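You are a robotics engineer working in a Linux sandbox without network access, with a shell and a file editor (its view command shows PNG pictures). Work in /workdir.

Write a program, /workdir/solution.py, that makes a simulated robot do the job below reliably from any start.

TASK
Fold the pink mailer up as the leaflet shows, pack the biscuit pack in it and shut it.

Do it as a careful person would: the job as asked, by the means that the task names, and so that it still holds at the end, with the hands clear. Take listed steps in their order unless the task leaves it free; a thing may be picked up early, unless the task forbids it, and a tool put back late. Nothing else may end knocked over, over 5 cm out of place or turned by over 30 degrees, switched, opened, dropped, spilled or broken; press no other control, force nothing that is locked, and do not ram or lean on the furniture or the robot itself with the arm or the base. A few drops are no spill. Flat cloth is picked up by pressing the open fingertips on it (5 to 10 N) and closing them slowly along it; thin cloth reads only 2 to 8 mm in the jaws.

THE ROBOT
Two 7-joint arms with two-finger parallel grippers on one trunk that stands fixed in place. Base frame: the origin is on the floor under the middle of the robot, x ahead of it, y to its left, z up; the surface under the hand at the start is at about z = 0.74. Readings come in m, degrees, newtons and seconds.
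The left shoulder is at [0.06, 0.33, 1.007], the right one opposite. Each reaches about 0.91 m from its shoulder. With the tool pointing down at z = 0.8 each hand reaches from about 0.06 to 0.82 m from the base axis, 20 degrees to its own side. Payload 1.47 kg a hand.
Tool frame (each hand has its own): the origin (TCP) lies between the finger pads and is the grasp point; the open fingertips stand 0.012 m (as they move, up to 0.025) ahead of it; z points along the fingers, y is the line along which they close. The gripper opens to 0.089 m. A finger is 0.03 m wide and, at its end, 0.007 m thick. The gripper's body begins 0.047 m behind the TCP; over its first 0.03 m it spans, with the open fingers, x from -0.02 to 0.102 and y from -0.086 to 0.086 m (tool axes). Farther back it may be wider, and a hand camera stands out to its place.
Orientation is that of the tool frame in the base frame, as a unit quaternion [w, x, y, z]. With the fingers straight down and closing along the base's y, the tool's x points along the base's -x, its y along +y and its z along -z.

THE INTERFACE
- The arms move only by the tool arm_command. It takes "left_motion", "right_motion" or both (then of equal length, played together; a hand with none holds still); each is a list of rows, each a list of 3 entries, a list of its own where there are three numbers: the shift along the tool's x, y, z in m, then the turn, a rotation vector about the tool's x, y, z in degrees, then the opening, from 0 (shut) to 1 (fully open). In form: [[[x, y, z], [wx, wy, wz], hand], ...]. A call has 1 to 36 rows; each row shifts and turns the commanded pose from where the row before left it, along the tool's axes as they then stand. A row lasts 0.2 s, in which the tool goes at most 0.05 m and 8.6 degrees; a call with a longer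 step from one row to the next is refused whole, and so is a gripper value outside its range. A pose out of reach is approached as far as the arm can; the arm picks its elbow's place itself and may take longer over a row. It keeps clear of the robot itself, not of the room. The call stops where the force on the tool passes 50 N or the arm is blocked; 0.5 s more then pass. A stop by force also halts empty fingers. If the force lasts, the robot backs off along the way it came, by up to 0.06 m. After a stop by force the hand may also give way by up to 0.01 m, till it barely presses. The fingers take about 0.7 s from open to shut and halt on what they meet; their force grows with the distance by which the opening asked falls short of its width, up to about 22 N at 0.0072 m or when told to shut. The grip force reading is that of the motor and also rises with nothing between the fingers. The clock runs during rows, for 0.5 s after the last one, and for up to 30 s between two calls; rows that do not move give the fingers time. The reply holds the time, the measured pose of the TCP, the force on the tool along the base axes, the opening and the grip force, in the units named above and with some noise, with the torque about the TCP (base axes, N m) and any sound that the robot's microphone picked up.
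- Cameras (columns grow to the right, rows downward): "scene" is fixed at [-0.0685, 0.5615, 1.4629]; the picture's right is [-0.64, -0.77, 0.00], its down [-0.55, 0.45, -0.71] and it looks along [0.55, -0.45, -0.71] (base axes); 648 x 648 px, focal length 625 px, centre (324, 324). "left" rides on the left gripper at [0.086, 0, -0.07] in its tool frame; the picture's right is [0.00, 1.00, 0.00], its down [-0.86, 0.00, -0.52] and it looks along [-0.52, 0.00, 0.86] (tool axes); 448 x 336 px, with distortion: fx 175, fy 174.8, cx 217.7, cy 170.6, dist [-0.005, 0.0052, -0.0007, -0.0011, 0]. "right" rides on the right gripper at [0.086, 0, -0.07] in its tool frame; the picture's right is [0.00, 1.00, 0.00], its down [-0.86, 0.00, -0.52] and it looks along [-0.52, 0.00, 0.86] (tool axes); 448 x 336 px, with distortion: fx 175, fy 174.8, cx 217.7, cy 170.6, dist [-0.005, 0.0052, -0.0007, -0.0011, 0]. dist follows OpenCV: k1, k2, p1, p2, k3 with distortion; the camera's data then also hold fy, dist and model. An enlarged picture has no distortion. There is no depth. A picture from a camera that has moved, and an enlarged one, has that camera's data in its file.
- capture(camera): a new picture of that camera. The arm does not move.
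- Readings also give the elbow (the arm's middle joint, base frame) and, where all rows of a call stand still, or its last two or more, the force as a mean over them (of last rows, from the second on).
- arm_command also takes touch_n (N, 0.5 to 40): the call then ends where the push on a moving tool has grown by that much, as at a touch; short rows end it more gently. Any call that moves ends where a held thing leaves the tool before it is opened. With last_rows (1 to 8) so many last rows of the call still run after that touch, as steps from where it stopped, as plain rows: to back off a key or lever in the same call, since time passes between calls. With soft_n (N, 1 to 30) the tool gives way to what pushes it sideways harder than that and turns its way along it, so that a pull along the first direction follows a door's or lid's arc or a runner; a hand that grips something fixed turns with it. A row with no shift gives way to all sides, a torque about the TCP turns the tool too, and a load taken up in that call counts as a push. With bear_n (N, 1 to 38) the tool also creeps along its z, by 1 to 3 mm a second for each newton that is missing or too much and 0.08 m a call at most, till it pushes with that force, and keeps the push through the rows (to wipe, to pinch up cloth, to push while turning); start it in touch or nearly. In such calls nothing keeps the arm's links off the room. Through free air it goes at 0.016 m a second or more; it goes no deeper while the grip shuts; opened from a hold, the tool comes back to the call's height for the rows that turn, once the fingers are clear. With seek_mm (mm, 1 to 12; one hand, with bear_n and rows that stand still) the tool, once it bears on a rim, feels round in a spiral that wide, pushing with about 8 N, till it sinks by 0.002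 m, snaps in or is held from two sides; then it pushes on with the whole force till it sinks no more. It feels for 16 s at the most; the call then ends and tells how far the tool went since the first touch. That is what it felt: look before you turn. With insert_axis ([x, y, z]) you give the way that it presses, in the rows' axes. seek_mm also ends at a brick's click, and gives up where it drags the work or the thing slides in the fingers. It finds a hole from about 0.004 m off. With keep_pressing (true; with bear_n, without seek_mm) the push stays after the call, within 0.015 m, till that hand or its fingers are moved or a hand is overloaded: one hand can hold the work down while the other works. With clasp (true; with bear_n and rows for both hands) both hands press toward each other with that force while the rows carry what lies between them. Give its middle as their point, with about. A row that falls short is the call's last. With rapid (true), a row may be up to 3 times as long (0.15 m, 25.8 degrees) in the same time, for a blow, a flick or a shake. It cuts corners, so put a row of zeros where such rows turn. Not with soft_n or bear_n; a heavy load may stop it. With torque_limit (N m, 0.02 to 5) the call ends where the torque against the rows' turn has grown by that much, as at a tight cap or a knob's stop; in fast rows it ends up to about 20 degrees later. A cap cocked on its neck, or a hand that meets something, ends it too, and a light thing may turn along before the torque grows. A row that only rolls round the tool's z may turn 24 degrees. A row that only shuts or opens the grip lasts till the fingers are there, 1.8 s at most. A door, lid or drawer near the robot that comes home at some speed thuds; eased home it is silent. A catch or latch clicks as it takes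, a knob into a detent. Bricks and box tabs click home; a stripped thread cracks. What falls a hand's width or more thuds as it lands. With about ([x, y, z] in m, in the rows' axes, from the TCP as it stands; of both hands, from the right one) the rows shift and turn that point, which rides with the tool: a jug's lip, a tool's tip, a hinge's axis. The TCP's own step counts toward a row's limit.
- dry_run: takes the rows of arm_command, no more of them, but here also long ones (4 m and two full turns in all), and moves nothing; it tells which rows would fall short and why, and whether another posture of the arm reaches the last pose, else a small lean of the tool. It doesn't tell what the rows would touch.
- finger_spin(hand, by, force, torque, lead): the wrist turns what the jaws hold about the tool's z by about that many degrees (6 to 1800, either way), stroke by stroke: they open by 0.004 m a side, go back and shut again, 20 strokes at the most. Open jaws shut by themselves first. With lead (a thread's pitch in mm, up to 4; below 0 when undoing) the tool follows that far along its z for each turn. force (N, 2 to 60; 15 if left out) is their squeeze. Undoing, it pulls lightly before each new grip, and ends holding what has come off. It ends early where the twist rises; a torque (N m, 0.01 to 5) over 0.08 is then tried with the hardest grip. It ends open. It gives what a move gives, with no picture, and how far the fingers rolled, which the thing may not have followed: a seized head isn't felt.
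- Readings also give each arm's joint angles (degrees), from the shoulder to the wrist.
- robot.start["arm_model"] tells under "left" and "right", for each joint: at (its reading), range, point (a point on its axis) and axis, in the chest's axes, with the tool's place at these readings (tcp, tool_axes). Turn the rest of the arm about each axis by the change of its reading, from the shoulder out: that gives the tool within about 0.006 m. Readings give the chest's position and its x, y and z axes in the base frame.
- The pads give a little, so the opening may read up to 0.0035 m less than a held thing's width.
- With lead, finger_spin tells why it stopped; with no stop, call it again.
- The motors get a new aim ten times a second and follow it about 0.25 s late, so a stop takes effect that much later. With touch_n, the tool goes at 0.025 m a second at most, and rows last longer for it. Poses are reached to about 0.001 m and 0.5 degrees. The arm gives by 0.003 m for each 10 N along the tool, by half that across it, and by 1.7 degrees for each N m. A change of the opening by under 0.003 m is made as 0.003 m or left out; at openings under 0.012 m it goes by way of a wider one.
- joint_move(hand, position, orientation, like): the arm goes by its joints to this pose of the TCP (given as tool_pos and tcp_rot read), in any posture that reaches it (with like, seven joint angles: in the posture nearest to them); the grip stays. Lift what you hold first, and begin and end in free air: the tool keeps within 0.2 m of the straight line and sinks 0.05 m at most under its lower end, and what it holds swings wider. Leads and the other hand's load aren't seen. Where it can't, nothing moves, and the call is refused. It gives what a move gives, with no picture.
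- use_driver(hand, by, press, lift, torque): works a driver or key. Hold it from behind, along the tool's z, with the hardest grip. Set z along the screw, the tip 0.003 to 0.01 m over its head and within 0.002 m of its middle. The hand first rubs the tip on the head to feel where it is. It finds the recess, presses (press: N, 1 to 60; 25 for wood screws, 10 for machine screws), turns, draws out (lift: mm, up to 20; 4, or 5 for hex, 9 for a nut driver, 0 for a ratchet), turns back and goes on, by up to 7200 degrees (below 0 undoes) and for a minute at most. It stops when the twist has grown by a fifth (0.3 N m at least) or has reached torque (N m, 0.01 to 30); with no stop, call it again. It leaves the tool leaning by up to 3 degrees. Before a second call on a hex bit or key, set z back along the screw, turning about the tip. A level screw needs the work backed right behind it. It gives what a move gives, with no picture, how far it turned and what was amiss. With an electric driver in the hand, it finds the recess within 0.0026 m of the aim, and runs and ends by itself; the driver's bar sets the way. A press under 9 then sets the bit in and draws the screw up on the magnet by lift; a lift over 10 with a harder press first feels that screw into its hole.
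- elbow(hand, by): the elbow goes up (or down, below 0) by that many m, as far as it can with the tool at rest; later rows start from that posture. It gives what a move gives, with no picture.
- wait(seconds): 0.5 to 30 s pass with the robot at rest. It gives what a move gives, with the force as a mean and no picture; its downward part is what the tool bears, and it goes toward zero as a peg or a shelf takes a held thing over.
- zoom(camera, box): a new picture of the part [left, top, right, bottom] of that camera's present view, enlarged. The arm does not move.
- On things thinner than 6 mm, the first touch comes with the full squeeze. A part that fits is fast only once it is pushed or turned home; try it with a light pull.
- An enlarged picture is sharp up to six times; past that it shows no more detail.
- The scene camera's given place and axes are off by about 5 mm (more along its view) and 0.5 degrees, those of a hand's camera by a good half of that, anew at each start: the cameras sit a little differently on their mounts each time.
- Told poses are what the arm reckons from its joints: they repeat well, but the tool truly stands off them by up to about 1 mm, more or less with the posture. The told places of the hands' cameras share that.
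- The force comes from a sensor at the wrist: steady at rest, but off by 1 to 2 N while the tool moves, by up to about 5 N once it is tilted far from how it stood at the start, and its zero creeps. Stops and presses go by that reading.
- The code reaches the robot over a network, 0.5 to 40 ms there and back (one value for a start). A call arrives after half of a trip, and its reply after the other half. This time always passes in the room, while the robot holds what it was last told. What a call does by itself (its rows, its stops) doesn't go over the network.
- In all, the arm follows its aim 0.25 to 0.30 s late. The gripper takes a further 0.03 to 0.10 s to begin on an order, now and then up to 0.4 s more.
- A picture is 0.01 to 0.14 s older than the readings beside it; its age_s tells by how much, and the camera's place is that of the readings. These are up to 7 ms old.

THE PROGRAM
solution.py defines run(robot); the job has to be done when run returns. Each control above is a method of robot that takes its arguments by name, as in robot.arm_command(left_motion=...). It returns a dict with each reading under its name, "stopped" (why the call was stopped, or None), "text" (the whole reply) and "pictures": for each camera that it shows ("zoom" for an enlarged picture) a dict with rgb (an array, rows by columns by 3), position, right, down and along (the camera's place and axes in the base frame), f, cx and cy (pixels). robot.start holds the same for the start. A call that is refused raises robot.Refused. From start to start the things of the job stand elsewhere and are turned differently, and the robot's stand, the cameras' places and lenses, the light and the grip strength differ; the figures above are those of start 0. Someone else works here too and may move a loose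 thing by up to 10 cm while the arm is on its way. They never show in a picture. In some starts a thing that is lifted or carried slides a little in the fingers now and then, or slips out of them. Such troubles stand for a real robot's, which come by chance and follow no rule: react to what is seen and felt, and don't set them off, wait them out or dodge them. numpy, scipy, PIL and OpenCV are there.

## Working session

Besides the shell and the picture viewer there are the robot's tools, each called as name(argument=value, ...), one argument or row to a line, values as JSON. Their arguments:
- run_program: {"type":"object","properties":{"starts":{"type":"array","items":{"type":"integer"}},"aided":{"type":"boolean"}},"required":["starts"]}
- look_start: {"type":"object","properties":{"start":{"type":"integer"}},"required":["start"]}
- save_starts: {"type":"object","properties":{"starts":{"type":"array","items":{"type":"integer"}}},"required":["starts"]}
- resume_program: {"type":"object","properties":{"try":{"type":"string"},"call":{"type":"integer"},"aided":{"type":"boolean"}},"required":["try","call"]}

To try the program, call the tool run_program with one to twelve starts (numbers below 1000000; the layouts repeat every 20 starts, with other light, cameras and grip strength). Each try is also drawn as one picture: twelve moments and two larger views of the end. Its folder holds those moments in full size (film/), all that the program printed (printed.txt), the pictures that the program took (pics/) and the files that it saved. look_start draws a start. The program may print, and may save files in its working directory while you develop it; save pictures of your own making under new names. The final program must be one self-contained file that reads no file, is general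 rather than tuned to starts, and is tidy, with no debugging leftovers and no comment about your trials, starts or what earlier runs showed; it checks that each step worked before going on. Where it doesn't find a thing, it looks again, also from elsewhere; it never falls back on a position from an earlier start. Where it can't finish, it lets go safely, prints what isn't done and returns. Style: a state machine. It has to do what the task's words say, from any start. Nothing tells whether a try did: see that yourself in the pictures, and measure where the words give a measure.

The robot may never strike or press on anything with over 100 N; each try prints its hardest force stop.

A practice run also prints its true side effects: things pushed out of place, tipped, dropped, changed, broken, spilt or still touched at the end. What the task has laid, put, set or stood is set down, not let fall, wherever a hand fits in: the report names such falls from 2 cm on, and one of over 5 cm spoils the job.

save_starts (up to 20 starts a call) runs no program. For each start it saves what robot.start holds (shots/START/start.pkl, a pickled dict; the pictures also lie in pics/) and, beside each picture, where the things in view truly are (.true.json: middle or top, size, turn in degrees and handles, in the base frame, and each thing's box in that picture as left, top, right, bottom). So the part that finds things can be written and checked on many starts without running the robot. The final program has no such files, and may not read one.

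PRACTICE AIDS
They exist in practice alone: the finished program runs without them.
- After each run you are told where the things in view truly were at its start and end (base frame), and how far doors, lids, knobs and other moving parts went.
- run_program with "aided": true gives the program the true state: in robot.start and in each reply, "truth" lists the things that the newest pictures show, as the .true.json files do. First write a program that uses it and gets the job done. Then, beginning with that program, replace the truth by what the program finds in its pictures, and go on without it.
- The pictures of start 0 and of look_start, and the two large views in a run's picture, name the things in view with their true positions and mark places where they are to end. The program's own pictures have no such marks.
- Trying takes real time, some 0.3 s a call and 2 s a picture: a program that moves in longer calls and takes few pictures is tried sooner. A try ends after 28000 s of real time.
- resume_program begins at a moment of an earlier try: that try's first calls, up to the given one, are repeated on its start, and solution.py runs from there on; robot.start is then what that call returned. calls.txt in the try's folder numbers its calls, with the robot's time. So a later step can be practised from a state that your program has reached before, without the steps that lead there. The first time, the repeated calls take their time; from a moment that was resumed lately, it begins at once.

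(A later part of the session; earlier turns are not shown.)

```bash
cd /workdir && cat src/p4.py
```

```text
# ---------------------------------------------------------------- the job

WORK_PLACE = (410, 210, -27)
GIVE = np.array([0.9, 0.9, 0.45])
PACK_WIDTH = 50
TRIES = 5


class Job:
    """The state machine. A state does one step, checks it and returns the state to go on with."""

    def __init__(self, robot):
        self.robot = robot
        self.arms = Arms(robot)
        self.eyes = Eyes(robot, self.arms)
        self.mailer = None
        self.level = None
        self.holding = {}
        self.tries = Counter()

    def run(self, state=('survey',)):
        lost = False
        while state:
            self.tries[state] += 1
            if self.tries[state] > TRIES:
                print('Not done: gave up at the step "%s"; the steps after it are left too.'
                      % ' '.join(state).replace('_', ' '))
                break
            try:
                if lost and self.mailer:
                    self.find_again()
                lost = False
                state = getattr(self, state[0])(*state[1:])
            except (Setback, self.robot.Refused) as trouble:
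                print('Setback in "%s": %s' % (' '.join(state).replace('_', ' '), trouble))
                self.back_off()
                lost = True
        else:
            print('The mailer is folded, packed and shut.')
        self.back_off()

    # ---- places, holds and looks

    def park(self, hand):
        point, camera = {'left': ((400, 470, 1000), 140), 'right': ((400, -150, 1020), 130)}[hand]
        self.arms.swing(hand, Step(np.array(point, float), tool_axes(camera), 0))

    def back_off(self):
        """Open, draw both hands back along their fingers and take them well clear."""
        arms = self.arms
        for hand in sorted(SIDE, key=lambda hand: hand in self.holding):
            try:
                if hand in self.holding:
                    self.let_go(hand)
                point, axes, opening, _ = arms.goal[hand]
                if point[2] < TABLE + 230:
                    if 1.5 < arms.width(hand) and opening < 0.05:
                        arms.move(hand, Step(opening=min(1, (arms.width(hand) + 15) / SPAN), rows=3))
                    point = point - axes[:, 2] * 60
                    arms.move(hand, Step(point), Step(np.r_[point[:2], max(point[2], TABLE + 240)]), speed=120)
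                self.park(hand)
            except (Setback, self.robot.Refused) as trouble:
                print(f'The {hand} hand could not get clear: {trouble}')

    def let_go(self, hand):
        if hand in self.holding:
            _, way_out = self.holding.pop(hand)
            self.arms.move(hand, *way_out, speed=80)

    def press_down(self, hand, u, v, axes, force):
        """Pin the flat card to the table with the shut fingers, without shoving it sideways."""
        m, arms = self.mailer, self.arms
        if self.holding.get(hand, [None])[0] == (u, v):
            return
        above = m.tip((u, v, 50), axes)
        away = above._replace(point=above.point - 90 * axes[:, 2])
        if hand in self.holding:
            arms.move(hand, *self.holding.pop(hand)[1][:2], speed=80)
        else:
            arms.swing(hand, away, above)
        clear = m.tip((u, v, CARD + 2 + 14 * abs(axes[2, 0]) + 5 * abs(axes[2, 1])), axes)
        arms.move(hand, above, clear, STILL)
        self.holding[hand] = (u, v), [Step(clear.point + Z, rows=3), above, away]
        zero = arms.force(hand)
        give = arms.give(hand)
        arms.move(hand, arms.shifted(hand, -2 * Z), arms.shifted(hand, -2 * Z - give * force, rows=3), STILL)
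        for _ in range(5):
            lack = force * Z - (arms.force(hand) - zero)
            if abs(lack[2]) < 0.12 * force and np.hypot(*lack[:2]) < 1.5:
                return
            change = -give * lack[2] - 0.5 * lack * [1, 1, 0]
            arms.move(hand, arms.shifted(hand, np.clip(change, -6, 6), rows=2), STILL)
        raise Setback('the card is not pinned down')

    def pinch(self, hand, name, point, axes, opening, width):
        """Take a standing wall between the fingers."""
        m, arms = self.mailer, self.arms
        if self.holding.get(hand, [None])[0] == name:
            return
        self.let_go(hand)
        grip = m.tip(point, axes, opening)
        above = grip._replace(point=grip.point - axes[:, 2] * 105)
        arms.swing(hand, above._replace(point=above.point + m.axes @ [-35, 70 * SIDE[hand], 50]), grip)
        arms.move(hand, above, grip, m.tip(point, axes, rows=4), STILL)
        self.holding[hand] = name, self.way_out(hand, opening)
        if abs(arms.width(hand) - width) > 0.6 * width:
            raise Setback(f'the {name} is not between the fingers')

    def way_out(self, hand, opening):
        point, axes, *_ = self.arms.goal[hand]
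        return [Step(point, axes, opening, 3), Step(point - axes[:, 2] * 50), Step(point - axes[:, 2] * 110)]

    def hold_front(self, hand):
        m = self.mailer
        if hand == 'left':
            self.let_go_of_front('right')
            self.pinch(hand, 'front wall', (-52.5, 50, 24), m.aim(90, 20, 90), 0.45, CARD)
            self.clear_away('right')
        else:
            self.pinch(hand, 'front wall', (-52.5, -72, 20), m.aim(90, 8, -90), 0.45, CARD)

    def let_go_of_front(self, hand):
        if self.holding.get(hand, [None])[0] == 'front wall':
            self.clear_away(hand)

    def clear_away(self, hand):
        if hand in self.holding:
            self.let_go(hand)
            self.arms.swing(hand, self.lookout(hand))

    def lookout(self, hand):
        m = self.mailer
        return m.tip((10, 160 * SIDE[hand], 215), m.aim(160 if hand == 'left' else 180))

    def look(self, hands, *creases):
        self.eyes.measure(self.mailer, hands, creases)
        return self.mailer.angles

    def inspect(self, hand, *creases):
        """Look at the mailer from above the hand's own side of it."""
        step = self.lookout(hand)
        if np.linalg.norm(self.arms.goal[hand].point - step.point) > 10:
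            self.arms.swing(hand, step)
        return self.look([hand], *creases)

    def find_again(self):
        pass

    # ---- lifting an edge that lies flat

    def engage(self, edge, axes, force):
        """Set the front finger's pad on the table and against the blank's front edge."""
        m, arms = self.mailer, self.arms

        def at(depth, height, rows=1):
            return m.tip((edge[0] + depth, edge[1], height), axes, 0.5, 180, rows=rows)

        if self.level is None:
            arms.move('right', at(12, 40), at(12, CARD + 3), STILL)
            zero = arms.force('right')
            for height in np.arange(-0.5, -5, -1):
                arms.move('right', at(12, CARD + height), STILL)
                felt = (arms.force('right') - zero)[2]
                if felt > 1.2:
                    break
            self.level = height + 0.5 * felt - 0.2
        depth, height = 0.8 * force, self.level
        arms.move('right', at(-5, 20 if arms.point('right')[2] > TABLE + 60 else 8), at(-5, height + 1.5), STILL)
        zero = arms.force('right')
        arms.move('right', at(-2, height + 0.3), at(0, height), at(depth, height, 3), STILL)
        for _ in range(4):
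            felt = -(arms.force('right') - zero) @ m.axes[:, 0]
            if felt > 0.88 * force:
                return depth, height
            depth += min(3, 0.8 * (force - felt))
            arms.move('right', at(depth, height), STILL)
        raise Setback('the finger finds no hold on the front edge')

    def lift_edge(self, hinge, v, push, pull, top, speed):
        """Swing the front edge up about a crease by friction alone, and ease it down again."""
        m, arms = self.mailer, self.arms
        axes, length = m.aim(90, 5, 180), hinge + 105.2
        arms.swing('right', m.tip((-113, v, 120), axes, 0.5, 180))
        self.look(SIDE, 'front', 'back')
        depth, height = self.engage((-105.2, v), axes, push + (hinge > 0))

        def at(angle, share=1.0, pull=pull):
            c, s = cos_sin(angle)
            along, across = np.array([-c, 0, s]), np.array([s, 0, c])
            load = pull * min(1, angle / 14) * across - push * along
            give = [share * depth / push, 0, GIVE[2]]
            return m.tip(np.array([hinge, v, height]) + length * along + load * give, axes, 0.5, 180)

        arms.move('right', *map(at, np.arange(3, top + 1, 3)), STILL, speed=speed)
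        arms.move('right', *(at(angle, 0.8, min(pull, 2)) for angle in range(top - 9, 19, -7)), speed=2 * speed)
        off = arms.goal['right'].point - 25 * m.axes[:, 0]
        arms.move('right', Step(off), m.tip((-113, v, 120), axes, 0.5, 180))

    # ---- states

    def survey(self):
        """Find the flat blank, and from several views of it how the cameras really sit."""
        arms = self.arms
        self.mailer = m = self.eyes.find_blank()
        views = []
        self.park('left')
        for hand, s in (('right', -1), ('left', 1)):
            for point, aim in (((90, 50 * s, 215), (130 - 20 * s, 0, 0)), ((40, 30 * s, 210), (10, 10, 190 - 50 * s))):
                arms.swing(hand, m.tip(point, m.aim(*aim)))
                views.append(self.eyes.view(hand, m))
            if hand == 'right':
                self.park(hand)
        self.eyes.calibrate(m, views)
        return ('crease_back',)

    def crease_back(self):
        """Turn the front of the blank up like a page, so that the lid end will stand off the table."""
        m = self.mailer
        self.press_down('left', 72, -58, m.aim(-35, 40, 55), 25)
        self.lift_edge(52.5, -66, 7 + self.tries[('crease_back',)], 1.6, 54, 60)
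        self.press_down('left', 16, -56, m.aim(-35, 40, 55), 28)
        return ('crease_front',) if self.look(SIDE, 'back')['back'] > 12 else ('crease_back',)

    def crease_front(self):
        """Lift the front wall far enough for a finger to get under it."""
        m = self.mailer
        self.press_down('left', 16, -56, m.aim(-35, 40, 55), 28)
        self.lift_edge(-52.5, -66, 12 + self.tries[('crease_front',)], 4.7, 45, 30)
        self.press_down('left', 20, 64, m.aim(-25, 38, 65), 28)
        return ('fold_front',) if self.look(SIDE, 'front', 'back')['front'] > 10 else ('crease_front',)

    def fold_front(self):
        """Fold the front wall well past upright and keep it there, so that it springs back to upright."""
        m, arms, v = self.mailer, self.arms, -66
        self.press_down('left', 20, 64, m.aim(-25, 38, 65), 28)
        axes = m.aim(90, 5, 180)

        def at(angle):
            point, normal = folded('front', (-105.2 + 13 * (angle >= 85), v, 0), {'front': angle})
            point = point - 13 * Z * (angle < 85) - 4 * GIVE * normal
            return m.tip(np.maximum(point, [-np.inf, -np.inf, 2]), axes, 0.5, 180)

        arms.swing('right', m.tip((-113, v, 120), axes, 0.5, 180))
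        arms.move('right', m.tip((-115, v, 60), axes, 0.5, 180), m.tip((-115, v, 3), axes, 0.5, 180))
        arms.move('right', *map(at, (15, 22, 30, 40, 50, 60, 75, 90, 105, 120, 135, 145, 155)), STILL, speed=60)
        arms.wait(8)
        arms.move('right', *map(at, (140, 120, 100, 80, 60)), speed=60)
        arms.move('right', m.tip((-80, v, 90), axes, 0.5, 180), m.tip((-100, v, 150), axes, 0.5, 180))
        m.angles.update({'front': 86, 'left front ear': -10, 'right front ear': -10})
        return ('fold_back',) if self.look(SIDE, 'front', 'back')['front'] > 78 else ('fold_front',)

    def fold_back(self):
        """Get under the raised lid end, push it over and fold the back wall well past upright."""
        m, arms, v = self.mailer, self.arms, -35
        self.press_down('right', -8, -124, m.aim(90, 45, -90), 28)
        self.let_go('left')

        def under_edge(angle, depth, lean):
            edge, _ = folded('back', (253, v, 0), {'back': angle})
            c, s = cos_sin(lean)
            return m.tip(edge + 13.5 * np.array([c, 0, -s]) - depth * np.array([s, 0, c]), m.aim(90, lean, 0))

        def on_face(angle, radius, lean):
            return m.touch('back', 52.5 + radius, v, m.aim(90, lean, 0), {'back': angle})

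        start = under_edge(12, 28, 8)
        behind = start.point + 8 * m.axes[:, 0]
        arms.move('left', m.tip((40, 80, 150), m.aim(90, 15, 0)), start._replace(point=behind + 140 * Z),
                  Step(behind), start)
        arms.move('left', *(under_edge(*row) for row in (
            (22, 26, 10), (32, 24, 14), (42, 21, 18), (52, 18, 20), (62, 15, 20))), *(on_face(*row) for row in (
                (72, 186, 22), (84, 184, 30), (96, 175, 38), (106, 130, 40), (114, 80, 40), (122, 42, 38),
                (134, 42, 32))), speed=120)
        arms.move('left', on_face(146, 42, 30), on_face(154, 42, 30), on_face(162, 42, 30), STILL, speed=30)
        arms.wait(8)
        arms.move('left', *(on_face(angle, 42, lean) for angle, lean in (
            (145, 30), (130, 34), (115, 38), (100, 42), (85, 45))), m.tip((110, v, 50), m.aim(90, 45, 0)), speed=60)
        arms.move('left', m.tip((150, v, 90), m.aim(90, 25, 0)), m.tip((150, 190, 200), m.aim(90, 10, 90)))
        arms.swing('left', m.tip((30, 190, 215), m.aim(130)))
        m.angles.update({'back': 86, 'left back ear': -15, 'right back ear': -15})
        return ('carry',) if self.look(['left'], 'front', 'back', 'lid')['back'] > 78 else ('fold_back',)

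    def carry(self):
        """Slide the mailer by its front wall to where both hands reach all round it."""
        m, arms = self.mailer, self.arms
        self.park('left')
        self.hold_front('right')
        x, y, heading = WORK_PLACE
        m.put(np.clip(x, m.origin[0] - 30, m.origin[0] + 100), y, heading)
        arms.move('right', m.tip((-52.5, -72, 20), m.aim(90, 8, -90)), STILL, speed=100, spin=15)
        self.holding['right'] = 'front wall', self.way_out('right', 0.45)
        m.angles['front'] = 90
        self.inspect('left', 'back', 'lid')
        arrived = np.hypot(m.origin[1] - y, 3 * (m.heading - heading)) < 20
        if not arrived:
            self.let_go('right')
        return ('fold_ear', 'left', 'back') if arrived else ('carry',)

    def fold_ear(self, hand, wall):
        """Sweep an ear nearly flat against its wall, from where it springs back to square."""
        m, arms, s = self.mailer, self.arms, SIDE[hand]
        self.hold_front(OTHER[hand])
        ear = f'{hand} {wall} ear'
        angles = dict(self.inspect(hand, wall, 'lid', ear))
        if wall == 'back':
            axes, u, top = m.aim(180, 48, 112 * s), 66.5, 167
        else:
            axes, u, top = m.aim(180, 30 * (s > 0), 90 * s), -65.5, 163

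        def at(angle):
            return m.touch(ear, u, s * (126 + 0.16 * max(0, 30 - angle)), axes, {**angles, ear: angle})

        start = at(-28)
        aside = start.point + m.axes @ [0, 45 * s * (wall == 'back'), 30]
        arms.swing(hand, start._replace(point=aside + m.axes @ [10, 30 * s, 150]), start)
        arms.move(hand, Step(aside), start)
        arms.move(hand, *map(at, (0, 25, 50, 75, 100, 120, 140, top)), STILL, speed=80)
        arms.wait(3 * self.tries['fold_ear', hand, wall])
        arms.move(hand, *map(at, (140, 110, 80, 60)), Step(at(60).point + m.axes @ [0, 40 * s, 70]), speed=100)
        m.angles[ear] = 92
        if self.inspect(hand, wall, 'lid', ear)[ear] < 84:
            return 'fold_ear', hand, wall
        if wall == 'back':
            return 'fold_ear', hand, 'front'
        return ('fold_ear', 'right', 'back') if hand == 'left' else ('square_back',)

    def square_back(self):
        """Bring the back wall upright, so that its ears lie low enough for the sides to roll over them."""
        m, arms = self.mailer, self.arms
        self.hold_front('left')
        if self.inspect('right', 'back', 'lid')['back'] < 85:
            axes = m.aim(180)
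            arms.move('right', *(m.tip(point, axes) for point in ((40, -130, 235), (140, -55, 235), (140, -55, 172))))
            arms.move('right', m.tip((56 - 6 * self.tries[('square_back',)], -55, 172), axes), STILL,
                      m.tip((100, -55, 172), axes), speed=80)
            arms.move('right', m.tip((100, -55, 235), axes), self.lookout('right'))
            if self.look(['right'], 'back', 'lid')['back'] < 82:
                return ('square_back',)
        return 'raise_side', 'right'

    def hold_for_side(self, hand):
        if hand == 'right':
            self.hold_front('left')
        else:
            self.pinch('right', 'right wall', (-27, -89.8, 24), self.mailer.aim(180), 0.4, 9.5)
            self.clear_away('left')

    def raise_side(self, hand):
        """Take a side up by its edge with the outer finger's pad; it curls as it rises."""
        m, arms, s, holder = self.mailer, self.arms, SIDE[hand], OTHER[hand]
        self.hold_for_side(hand)
        self.inspect(hand, 'back', 'lid')
        axes, held = m.aim(180, 7, 90 * s), arms.goal[holder]

        def at_edge(depth, height=1.5, rows=1):
            return m.tip((-27, s * (205.8 - depth), height), axes, 1, 90 * s, rows=rows)

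        def at(outer, top, inner, below, opening):
            over = outer + top + inner > 83
            point, _ = folded(f'{hand} inner', (-27, s * (205.8 - below * over), 0), side_angles(hand, outer, top, inner))
            return m.tip(point - Z * below * (not over) - s * depth * Y, axes, opening, 90 * s)

        arms.move(hand, at_edge(-12, 80))
        arms.move_both({hand: [at_edge(-8), STILL], holder: [Step(held.point + 7 * Z)]})
        zero = arms.force(hand)
        for depth in np.arange(-1, 8, 1.5):
            arms.move(hand, at_edge(depth, rows=2), STILL)
            felt = s * (arms.force(hand) - zero) @ m.axes[:, 1]
            if felt > 1.5:
                break
        depth += 0.55 * (4 - felt)
        path = [at(*row) for row in (
            (1, 3, 3, 4, 1), (3, 7, 7, 4, 1), (6, 12, 11, 4, 1), (12, 17, 14, 4, 1), (20, 21, 14, 5, 1),
            (30, 23, 14, 7, 0.8), (40, 24, 14, 10, 0.6), (52, 25, 14, 13, 0.4), (65, 26, 14, 14, 0.3),
            (78, 30, 14, 13, 0.25), (91, 38, 14, 12, 0.2), (91, 48, 14, 10, 0.17))]
        arms.move_both({hand: [at_edge(depth), path[0]._replace(rows=3), STILL], holder: [held._replace(rows=4)]})
        arms.move(hand, *path[1:], STILL, speed=60)
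        arms.move(hand, *path[10:6:-1], m.tip((-27, 175 * s, 85), axes, 0.3, 90 * s),
                  m.tip((-27, 175 * s, 125), axes, 0.3, 90 * s), speed=100)
        m.angles.update(side_angles(hand, 48, 22, 4))
        standing = self.inspect(hand, *side_angles(hand, 0, 0, 0))[f'{hand} outer'] > 35
        return 'roll_side' if standing else 'raise_side', hand

    def roll_side(self, hand):
        """Roll a side over the ears with the inner finger, then pinch it and push its tabs home."""
        m, arms, s = self.mailer, self.arms, SIDE[hand]
        self.hold_for_side(hand)
        axes = m.aim(180)

        def at(outer, top, inner, radius):
            point, normal = folded(f'{hand} inner', (-27, s * (153.1 + radius), 0), side_angles(hand, outer, top, inner))
            level = s * normal[1]
            point = point + normal * (max(3.25 * abs(level), 10.25 * level - 12 * normal[2]) - 1.5)
            gap = 62 if top + inner <= 95 else max(0, 91.45 - s * point[1])
            return m.tip(point, axes, gap / SPAN, -90 * s, 3.25)

        def on_wall(height, opening=0, rows=4):
            return m.tip((-27, 89.8 * s, height), axes, opening, rows=rows)

        arms.move(hand, *(m.tip((-27, 178 * s, height), axes, 0.7, -90 * s, 3.25) for height in (150, 68)))
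        arms.move(hand, *(at(*row) for row in (
            (62, 28, 5, 24), (78, 30, 5, 24), (92, 35, 10, 26), (92, 55, 15, 30), (92, 75, 15, 35), (92, 90, 15, 39),
            (91, 90, 35, 41), (91, 90, 50, 42))), speed=60)
        arms.move(hand, *(at(*row)._replace(rows=3) for row in ((91, 90, 62, 42), (91, 90, 72, 38), (91, 90, 81, 35))),
                  STILL, on_wall(24), STILL, speed=60)
        for _ in range(3):
            if arms.width(hand) > 10.5:
                arms.move(hand, Step(opening=0.22, rows=3), on_wall(15, 0.22, 2), on_wall(15), on_wall(21), STILL)
        arms.heard = ''
        arms.move(hand, arms.shifted(hand, -2 * Z - 10 * arms.give(hand), rows=3), STILL,
                  Step(opening=0.3, rows=5), on_wall(75, 0.3), m.tip((0, 90 * s, 75), axes, rows=3))
        arms.move(hand, m.tip((0, 90 * s, 59), axes), STILL, speed=60)
        for _ in range(4):
            clicked = 'click' in arms.heard
            arms.move(hand, arms.shifted(hand, -5 * arms.give(hand), rows=2), STILL)
            if clicked:
                break
        clicked = 'click' in arms.heard
        arms.move(hand, m.tip((0, 90 * s, 75), axes), m.tip((-10, 130 * s, 150), axes))
        m.angles.update(side_angles(hand, 90, 82, 98), back=89)
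        angles = self.inspect(hand, 'lid', *side_angles(hand, 0, 0, 0))
        if not clicked:
            return 'roll_side', hand
        return ('raise_side', 'left') if hand == 'right' else ('fold_wing', 'left')

    def fold_wing(self, hand):
        """Sweep a wing round with the front finger and squeeze it to the lid, which the rear finger backs."""
        m, arms, s = self.mailer, self.arms, SIDE[hand]
        self.hold_for_side(hand)
        wing, axes = f'{hand} wing', m.aim(-90 * s, 60, 90 * s)

        def at(angle, lid):
            point, normal = folded(wing, (153.6, 116 * s, 0), {'back': 90, 'lid': lid, wing: angle})
            point = point - 15 * m.axes.T @ axes[:, 0] + 3.25 * abs(normal[0]) * normal
            return m.tip(point, axes, (60 if angle < 100 else 51.25 - point[0]) / SPAN, 180, 3.25)

        path = [at(*row) for row in ((-12, 0), (15, 8), (35, 9), (55, 7), (75, 3), (95, 0), (115, 0), (132, 0),
                                     (148, 0), (165, 0))]
        arms.swing(hand, path[0]._replace(point=path[0].point + m.axes @ [-20, 80 * s, 60]))
        arms.move(hand, Step(path[0].point + m.axes @ [5, 40 * s, 0]), path[0])
        arms.move(hand, *path[1:], STILL, speed=60)
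        arms.wait(4 * self.tries['fold_wing', hand])
        arms.move(hand, *path[8:3:-1], Step(path[4].point + m.axes @ [0, 50 * s, 30]), speed=80)
        arms.move(hand, Step(path[4].point + m.axes @ [-20, 80 * s, 70], opening=0))
        m.angles[wing] = 93
        if self.inspect(hand, 'lid', wing)[wing] < 89:
            return 'fold_wing', hand
        return ('fold_wing', 'right') if hand == 'left' else ('fold_tuck',)

    def fold_tuck(self):
        """Pinch the tuck flap and crease it, laying the lid back so that the pack can go in."""
        m, arms = self.mailer, self.arms
        self.hold_front('left')
        angles = self.inspect('right', 'lid', 'tuck')

        def at(lid, tuck, opening=0, radius=18):
            point, _ = folded('tuck', (207.2 + radius, -25, CARD / 2), {'back': 90, 'lid': lid, 'tuck': tuck})
            return m.tip(point, m.axes @ turn(-Y, lid + tuck) @ tool_axes(90, 15, -90), opening)

        lid, tuck = angles['lid'], angles['tuck']
        arms.move('right', at(lid, tuck, 0.4, 85), at(lid, tuck, 0.4), at(lid, tuck)._replace(rows=4))
        arms.move('right', *(at(min(lid, back), max(tuck, bent)) for back, bent in (
            (-15, 18), (-30, 40), (-42, 62), (-50, 82), (-54, 100))), STILL, speed=60)
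        arms.wait(3)
        arms.move('right', at(-40, 78), at(-24, 55), at(-24, 55, 0.4)._replace(rows=3), at(-24, 55, 0.4, 85), speed=80)
        m.angles.update(lid=-24, tuck=55)
        angles = self.inspect('right', 'lid', 'tuck')
        return ('pack',) if angles['lid'] < -13 and angles['tuck'] > 22 else ('fold_tuck',)

    def pack(self):
        """Take the pack across its width and set it down in the box."""
        m, arms = self.mailer, self.arms
        self.let_go('left')
        arms.swing('left', m.tip((-10, 270, 220), m.aim(150)))
        self.park('right')
        centre, along = self.eyes.find_pack()
        camera = (along + 10) % 180 - 10
        axes = tool_axes(camera)

        def over(height, opening, rows=1):
            return Step(np.r_[centre[:2], TABLE + height + finger_reach(0.56)], axes, opening, rows)

        arms.swing('right', over(110, 0.95))
        self.eyes.view('right')
        arms.move('right', over(40, 0.95), over(8, 0.95), over(8, 0, 4), STILL)
        arms.move('right', over(30, 0), STILL, speed=100)
        self.look(['left'], 'lid', 'tuck')

        def at(u, v, height, opening=0, rows=1):
            return m.tip((u, v, height), m.aim(90), 0.56)._replace(opening=opening, rows=rows)

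        arms.move('right', at(-30, -260, 40), at(-30, -190, 85), at(-30, -60, 85), at(-22, 0, 85), STILL, speed=150)
        self.eyes.view('right')
        arms.move('right', at(-8, 0, 70), at(-4, 0, 50), at(-4, 0, 10), STILL, speed=80)
        arms.move('right', at(-4, 0, 10, 0.68, 4), STILL, at(-4, 0, 55, 0.68), at(-30, 0, 90, 0.68),
                  at(-40, -150, 150, 0.68))
        self.inspect('right', 'lid', 'tuck')
        return ('shut',)

    def shut(self):
        """Turn the lid down with the rear finger while the front one steers the tuck flap into the box."""
        m, arms = self.mailer, self.arms
        self.inspect('left', 'lid', 'tuck')
        angles = self.inspect('right', 'lid', 'tuck')
        start = angles['lid'], angles['tuck']

        def at(lid, tuck, press=1.0):
            point, normal = folded('tuck', (207.2 + 28, 0, 0), {'back': 90, 'lid': lid, 'tuck': tuck})
            lean = np.clip((lid - 10) / 3, -10, 12)
            gap = 29 / cos_sin(lid - lean)[0] - 2
            behind = 6.5 * np.clip((100 - lid - tuck) / 20, 0, 1)
            return m.tip(point - 4 * press * GIVE * normal, m.aim(90, lean, 180), gap / SPAN, 180, behind)

        def on_lid(lid, lean, opening):
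            point, _ = folded('lid', (105.6 + 54, 0, 0), {'back': 90, 'lid': lid})
            return m.tip(point - 3 * Z, m.aim(90, lean, 180), opening, 0)

        rows = [np.maximum(start, row) for row in ((-18, 64), (-8, 72), (5, 80), (20, 89), (30, 96), (40, 102),
                                                   (50, 109), (58, 114), (65, 115), (70, 111))]
        touch = at(*start, -0.5)
        arms.swing('left', touch._replace(point=touch.point + m.axes @ [0, 60, 70]))
        arms.move('left', Step(touch.point + m.axes @ [8, 0, 30]), touch)
        arms.move('left', *(at(*row, 0.6) for row in rows if row[0] <= 20), STILL, speed=50)
        stop = m.touch('back', 82.5, 0, m.aim(0, 35, -30), {'back': 90})
        away = Step(stop.point + m.axes @ [40, -20, 30]), Step(stop.point + m.axes @ [60, -100, 50])
        arms.move('right', arms.shifted('right', m.axes @ [0, -90, 0]))
        arms.swing('right', stop._replace(point=stop.point + m.axes @ [60, -200, 130]), stop)
        arms.move('right', *away[::-1], Step(stop.point + m.axes @ [15, 0, 0]))
        arms.move('right', Step(stop.point - 3 * m.axes[:, 0]), speed=50)
        arms.move('left', *(at(*row) for row in rows if row[0] > 20), on_lid(72, 8, 0.8)._replace(rows=3),
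                  on_lid(82, 5, 0.8), on_lid(93, 5, 0.8), STILL, speed=50)
        arms.move('right', *away)
        arms.move('left', arms.shifted('left', 60 * Z), self.lookout('left'))
        m.angles.update(lid=90, tuck=90)
        return self.after_shutting()

    def press_lid(self):
        """Press home a lid whose flap is already in the box."""
        m, arms = self.mailer, self.arms
        axes = m.aim(160)
        arms.move('left', m.tip((-20, 0, 215), axes), m.tip((-20, 0, 110), axes))
        arms.move('left', m.tip((-20, 0, 52), axes), STILL, speed=50)
        arms.wait(5)
        arms.move('left', m.tip((-20, 0, 110), axes), self.lookout('left'))
        return self.after_shutting()

    def after_shutting(self):
        self.arms.wait(2)
        self.mailer.angles.update(lid=90, tuck=90)
        self.inspect('right', 'lid', 'tuck')
        lid = self.look(SIDE, 'lid', 'tuck')['lid']
        return None if lid > 87 else ('press_lid',) if lid > 66 else ('shut',)


def run(robot):
    Job(robot).run()
```

```bash
cd /workdir && cat vt.py && cat fake.py && cat /tmp/b.py && ls runs | tail -30
```

```text
import os; os.environ['OMP_NUM_THREADS']='1'
import pickle,glob,time,sys
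exec(open('/workdir/src/p1.py').read()+open('/workdir/src/p2.py').read())
np.set_printoptions(precision=1,suppress=True,linewidth=200)
def load(f):
    d=pickle.load(open(f,'rb')); d['P']=Picture(d['cam'],d['pic']); t=d['T']['pink mailer']
    m=Mailer(t['centre'][0]*1000,t['centre'][1]*1000,(t['yaw']+270)%360-180); m.angles.update(d['ang']); d['m']=m; d['f']=f
    return d
def draw(fit,n=0,scale=2):
    p=fit.pictures[n]; e=fit.edges(p,fit.frames(fit.state)[n]); im=cv2.resize(p.rgb[:,:,::-1].astype(np.uint8),None,fx=scale,fy=scale,interpolation=cv2.INTER_CUBIC)
    if len(e.index):
      g,c=p.nearest_edge(e.pixels,e.outward,2)
      for q,o,gg,cc in zip(e.pixels,e.outward,g,c):
        a=(q+.5)*scale-.5; col=(0,255,0) if cc>.3 and abs(gg)<1.4 else (255,128,0)
        cv2.line(im,tuple((a*16).astype(int).tolist()),tuple(((a+o*4)*16).astype(int).tolist()),col,1,cv2.LINE_AA,4)
    out=np.zeros((int(336*scale),int(448*scale),3),np.uint8); h,w=min(len(im),len(out)),min(im.shape[1],out.shape[1]); out[:h,:w]=im[:h,:w]; return out
def sheet(ims,cols):
    while len(ims)%cols: ims.append(ims[0]*0)
    cv2.imwrite('/workdir/v/a.png',np.vstack([np.hstack(ims[i:i+cols]) for i in range(0,len(ims),cols)]))
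def ab(n): return ''.join(w[0] for w in n.split()).upper()
def zero(): return {c:np.zeros(6) for c in CAMERAS}
def calibrated(r):
    D=[load(f) for f in sorted(glob.glob(r+'/v*.pkl'))]
    fit=Fit([d['P'] for d in D[:4]],D[0]['m'],zero())
    sp=dict(x=10,y=10,heading=3); sp.update({(c,k):4 if k<3 else .5 for c in SIDE for k in range(6)})
    fit.refine(sp,(8,6,4,3,2,2)); G=[]
    for d in D[4:]:
        if d['tag'] is None: continue
        if G and G[-1][0]['tag']==d['tag']: G[-1].append(d)
        else: G.append([d])
    return {c:fit.seat(fit.state,c) for c in CAMERAS},G
def belief(d):
    o,h,a=d['belief']; m=Mailer(o[0],o[1],h); m.angles.update(a); return m
def report(fit,g,creases):
    d=g[-1]; m=d['m']; s=fit.state; sh,due=fit.evidence().sum(1); N=list(PANELS); B=lambda v,c: sum(v[N.index(x)] for x in branch(c))
    e=np.r_[m.from_base(np.array([s['x'],s['y'],740]))[:2],s['heading']-m.heading]
    bad=np.hypot(*e[:2])>2.2 or abs(e[2])>1.2 or any(not abs(a-m.angles[c])<(4 if c.split()[-1] not in('top','inner') else 16) for c,a in fit.confirmed(creases).items()) or sh.sum()<400+3*due.sum()
    return bad,'%s %-9s %s %s %s | %s'%(d['f'][-12:-4],d['state'][0][:9],e,'%.0f/%.0f'%(sh.sum(),due.sum()),' '.join('%s=%.0f%+.1f(%.0f/%.0f)'%(ab(c),m.angles[c],s[c]-m.angles[c],B(sh,c),B(due,c)) for c in creases),' '.join('%s%+.0f'%(ab(c),s[c]-m.angles[c]) for c in CREASES if c not in creases and abs(s[c]-m.angles[c])>3))

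def solve(fit,creases):
    fit.slide(12, 6, 3, 2); fit.refine(leeway(4, (), 0.4), (4, 3)); fit.sweep(creases, 0.4)
"""offline kinematic run of the job: arm-arm clearance, joint margins"""
import sys,pickle,numpy as np
exec(open('src/p1.py').read()+open('src/p2.py').read()+open('src/p3.py').read()+open('src/p4.py').read())
from scipy.spatial import cKDTree
import clr
np.set_printoptions(precision=0,suppress=True,linewidth=200)
POSES=pickle.load(open('poses.pkl','rb'))
def segd(P,a,b):
    d=b-a; t=np.clip((P-a)@d/(d@d),0,1); return np.linalg.norm(P-a-t[:,None]*d,axis=1)
def chain(arms,h,q):
    m=arms.model[h]; R=np.eye(3); t=np.zeros(3); pts=[]; axs=[]
    for pt,ax,a0,a in zip(m['point'],m['axis'],m['at'],q):
        pts.append(R@pt+t); axs.append(R@ax); Q=turn(ax,a-a0); t=t+R@(np.array(pt)-Q@pt); R=R@Q
    C=arms.chest_axes
    return arms.chest+np.array(pts)@C.T*1000,np.array(axs)@C.T,arms.chest+C@(R@m['tcp']+t)*1000,C@R@np.transpose(m['tool_axes'])
def follow(arms,h,q,step,n=8):
    lo,hi=np.transpose(arms.model[h]['range']); q=np.array(q,float)
    for k in range(n):
        pts,axs,p,R=chain(arms,h,q)
        e=np.r_[step.point-p,300*Rotation.from_matrix(step.axes@R.T).as_rotvec()]
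        if np.linalg.norm(e)<.3: break
        J=np.vstack([np.cross(axs,p-pts).T,300*axs.T])[:,[0,1,3,4,5,6]]
        d=np.degrees(J.T@np.linalg.solve(J@J.T+25*np.eye(6),e))
        q[[0,1,3,4,5,6]]+=np.clip(d,-20,20); q=np.clip(q,lo,hi)
    return q,np.linalg.norm(e)
from functools import lru_cache
@lru_cache(None)
def grip(g): return {n:p[::3] for n,p in clr.gripper(g).items()}
def body(arms,h,q,step):
    pts,axs,_,_=chain(arms,h,q); p,R,g=step[:3]
    e2=pts[4]-axs[4]*((pts[4]-pts[3])@axs[4]); fl=p-R[:,2]*180
    caps=[(pts[1],pts[3],60),(pts[3],e2,55),(e2,pts[4]+(e2-pts[4])*.45,52),(e2,pts[4],45),(pts[4],fl-R[:,2]*50,42),(fl-R[:,2]*30,fl-R[:,2]*105,42)]
    return {n:x@R.T+p for n,x in grip(round(g*5)/5).items()},caps
def gap(A,B):
    (A,ca),(B,cb)=A,B; o=[]
    a=np.vstack(list(A.values())); b=np.vstack(list(B.values()))
    na=np.concatenate([[n]*len(p) for n,p in A.items()]); nb=np.concatenate([[n]*len(p) for n,p in B.items()])
    if np.linalg.norm(a.mean(0)-b.mean(0))<330:
        d,i=cKDTree(a).query(b,distance_upper_bound=80); k=d.argmin()
        if np.isfinite(d[k]): o.append((d[k],'l.'+na[i[k]],'r.'+nb[k]))
    for k,(p,q,r) in enumerate(ca):
        d=segd(b,p,q); o.append((d.min()-r-10,'l.arm%d'%k,'r.'+nb[d.argmin()]))
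        for j,(c,d,r2) in enumerate(cb): o.append((segd(c+np.linspace(0,1,20)[:,None]*(d-c),p,q).min()-r-r2-10,'l.arm%d'%k,'r.arm%d'%j))
    for k,(p,q,r) in enumerate(cb):
        d=segd(a,p,q); o.append((d.min()-r-10,'l.'+na[d.argmin()],'r.arm%d'%k))
    return min(o)
class FakeRobot:
    Refused=KeyError
    def __init__(s,k): s.start=pickle.load(open(f'shots/{k}/start.pkl','rb'))
def setup(k):
    a=Arms(FakeRobot(k)); x,y,h=POSES[k][:3]
    return a,Mailer(x*1000,y*1000,np.degrees(h))
def pair(a,L,R):
    q={h:a.posture(h,s) for h,s in(('left',L),('right',R))}
    return gap(body(a,'left',q['left'],L),body(a,'right',q['right'],R)),q

def cardcloud(m):
    T=fold(m.angles); out=[]; names=[]
    for n,p in PANELS.items():
        if n not in _cp:
            poly=np.array(p.outline,np.float32); lo,hi=poly.min(0),poly.max(0)
            G=np.stack(np.meshgrid(*[np.linspace(a,b,int((b-a)/5)+2) for a,b in zip(lo,hi)]),-1).reshape(-1,2)
            _cp[n]=np.array([[*g,1.5] for g in G if cv2.pointPolygonTest(poly,(float(g[0]),float(g[1])),True)>-.1])
        out.append(m.to_base(_cp[n]@T[n][0].T+T[n][1])); names+=[n]*len(_cp[n])
    return np.vstack(out),names
_cp={};V=0
class FakeArms(Arms):
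    heard=property(lambda s:'click',lambda s,v:None)
    def begin(s,job,k):
        s.job=job; s.k=k; s.q={h:np.array(s.reading[h+'_joint angles'],float) for h in SIDE}; s.B={}; s.log={}; s.rows=0
        for h in SIDE: s.B[h]=body(s,h,s.q[h],s.goal[h])
    def force(s,h): return Z*(s.fake.pop(0) if getattr(s,'fake',0) else 0)
    def width(s,h): return 88.8 if not hasattr(s,'job') else 3 if 'front' in str(s.job.holding.get(h,[''])[0]) else 9.5 if h in s.job.holding else 50
    def wait(s,t): s.rows+=5*t
    def rec(s,kind,val,what):
        key=(s.job.now,kind)
        if key not in s.log or val<s.log[key][0]: s.log[key]=(val,what)
    def check(s,h,step,tag,card=False):
        s.B[h]=body(s,h,s.q[h],step); g=gap(s.B['left'],s.B['right']); s.rec('arms',g[0],f'{g[1]}/{g[2]} {tag}')
        lo,hi=np.transpose(s.model[h]['range']); d=np.minimum(s.q[h]-lo,hi-s.q[h]); s.rec('joint',d.min(),f'{h[0]}.q{d.argmin()+1} {tag}')
        P=np.vstack(list(s.B[h][0].values())); names=np.concatenate([[n]*len(p) for n,p in s.B[h][0].items()])
        m0=s.job.m0; U=m0.from_base(P); d=np.where((np.abs(U[:,1])<260)&(U[:,2]<285),(298+U[:,2]*.75-U[:,0])*.8,99); s.rec('leaflet',d.min(),f'{h[0]} {tag}')
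        s.rec('wall',min(P[:,1].min(),*[min(a[1],b[1])-r for a,b,r in s.B[h][1][1:]])+640-m0.origin[1],f'{h[0]} {tag}')
        z=P[names!='finger',2].min()-TABLE; s.rec('table',z+15,f'{h[0]} {tag}')
        if card and s.job.mailer:
            C,n=cardcloud(s.job.mailer); d,i=cKDTree(C).query(P,distance_upper_bound=60); j=d.argmin()
            if np.isfinite(d[j]): s.rec('swing',d[j],f'{h[0]}.{names[j]}/{n[i[j]]} {tag}')
    def where(s):
        f=sys._getframe()
        while f and f.f_code.co_name not in dir(Job): f=f.f_back
        o=[]
        while f and f.f_code.co_name!='run':
            if f.f_code.co_name in dir(Job): o.append(f'{f.f_code.co_name}:{f.f_lineno-OFF}')
            f=f.f_back
        return '<'.join(o[:2])
    def play(s,tracks):
        n=len(next(iter(tracks.values()))); w=s.where(); s.rows+=n+4
        for i in range(n):
            for h,t in tracks.items():
                s.goal[h]=t[i]
                if i%3==0 or i==n-1:
                    s.q[h],e=follow(s,h,s.q[h],t[i]); s.rec('reach',30-30*e,f'{h[0]} {w}'); s.check(h,t[i],w)
    def check_reached(s,h): pass
    def swing(s,h,step,work=None):
        q=s.posture(h,step,work and s.posture(h,work)); V and print(s.job.now,s.where(),h,q); q0=s.q[h]; w='SW '+s.where(); s.rows+=14
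        for t in np.linspace(0,1,10)[1:]:
            s.q[h]=q0+(q-q0)*t; _,_,p,R=chain(s,h,s.q[h]); s.check(h,Step(p,R,s.goal[h].opening),w+' %.1f'%t,True)
        s.rec('reach',30-30*np.linalg.norm(p-step.point),f'{h[0]} {w}')
        s.goal[h]=Step(step.point,step.axes,step.opening)
OFF=sum(len(open(f'src/p{i}.py').readlines()) for i in (1,2,3))
class FakeEyes:
    def __init__(s,job,k): s.job=job; s.k=k
    def find_blank(s): return Mailer(*s.job.m0.origin[:2],s.job.m0.heading)
    def view(s,*a): pass
    def calibrate(s,*a): pass
    def measure(s,m,hands,creases):
        if s.job.now[0]=='crease_back': m.angles['back']=19
        if s.job.now[0]=='crease_front': m.angles['front']=15
        if s.job.now[0]=='square_back': m.angles['back']+=0 if m.angles['back']==80 else 80-m.angles['back']; m.angles['back']+=8*(s.job.looked); s.job.looked=1
    def find_pack(s,*a):
        import json,glob
        for f in glob.glob(f'shots/{s.k}/pics/*.true.json'):
            t=json.load(open(f)); t=t['things'] if isinstance(t,dict) else t
            for x in t:
                if x['name']=='biscuit pack': return np.array(x['centre'])*1000,x['yaw']
class FakeJob(Job):
    def __init__(s,k):
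        s.robot=FakeRobot(k); s.arms=FakeArms(s.robot); s.eyes=FakeEyes(s,k); s.mailer=None; s.holding={}; s.tries=Counter(); s.looked=0; s.level=0
        x,y,h=POSES[k][:3]; s.m0=Mailer(x*1000,y*1000,np.degrees(h)); s.arms.begin(s,k)
    def press_down(s,*a):
        s.arms.fake=[0,a[-1]]
        Job.press_down(s,*a); s.arms.fake=[]
    def engage(s,edge,axes,force):
        s.arms.move('right',s.mailer.tip((*edge,0),axes,.5,180)); return .8*force,0
    def go(s,until=None):
        state=('survey',)
        while state and state[0]!=until:
            s.now=state; s.tries[state]+=1
            if s.tries[state]>1: print('repeat',state); break
            state=getattr(s,state[0])(*state[1:])
        return s.arms.log
def report(starts,until=None,lim=dict(arms=35,joint=15,leaflet=20,wall=30,table=25,swing=25,reach=0)):
    from multiprocessing import Pool
    with Pool(2) as p: logs=p.starmap(_go,[(k,until) for k in starts])
    keys=list(dict.fromkeys(k for l in logs for k in l))
    for key in keys:
        bad=sorted((l[key][0],k,l[key][1]) for k,l in zip(starts,logs) if key in l and l[key][0]<lim[key[1]])
        if bad: print(' '.join(key[0]),'|',key[1],'%.0f'%bad[0][0],'s%d'%bad[0][1],bad[0][2],'| also',' '.join('%d:%.0f'%(k,v) for v,k,_ in bad[1:6]))
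def _go(k,until): return FakeJob(k).go(until)
exec(open('/workdir/vt.py').read())
# stale beliefs: picture i with the angles of neighbouring looks
for r in sys.argv[1:]:
  mounts,G=calibrated(r); n=0;nb=0
  for i,g in enumerate(G):
    for j in (i-2,i-1,i+1,i+2):
      if not 0<=j<len(G): continue
      cr=G[max(i,j)][0]['tag'][1]
      true=g[-1]['m']; other=G[j][-1]['m']
      ch=[c for c in CREASES if abs(true.angles[c]-other.angles[c])>12]
      if not ch or not set(ch)&set(cr) or (abs(i-j)==2 and len(g)==len(G[(i+j)//2]) and g[0]['cam']==G[(i+j)//2][0]['cam']): continue
      if any(true.angles[c]>70 for c in cr if 'top' in c): continue
      m=Mailer(*true.origin[:2]+[3,-2],true.heading+1.5); m.angles.update(true.angles); m.angles.update({c:other.angles[c] for c in cr})
      fit=Fit([d['P'] for d in g],m,mounts); solve(fit,cr); bad,o=report(fit,g,cr); n+=1
      if bad: nb+=1; print(j-i,o)
  print(r,nb,n)
030_start19
031_start19
032_start19
033_start19
034_start19
035_start19
036_start19
037_start19
038_start19
039_start19
040_start19
041_start19
042_start19
043_start19
044_start0
044_start6
045_start0
045_start8
046_start0
047_start0
048_start1
048_start8
049_start1
050_start1
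051_start26
051_start33
051_start39
051_start44
051_start52
051_start67
```

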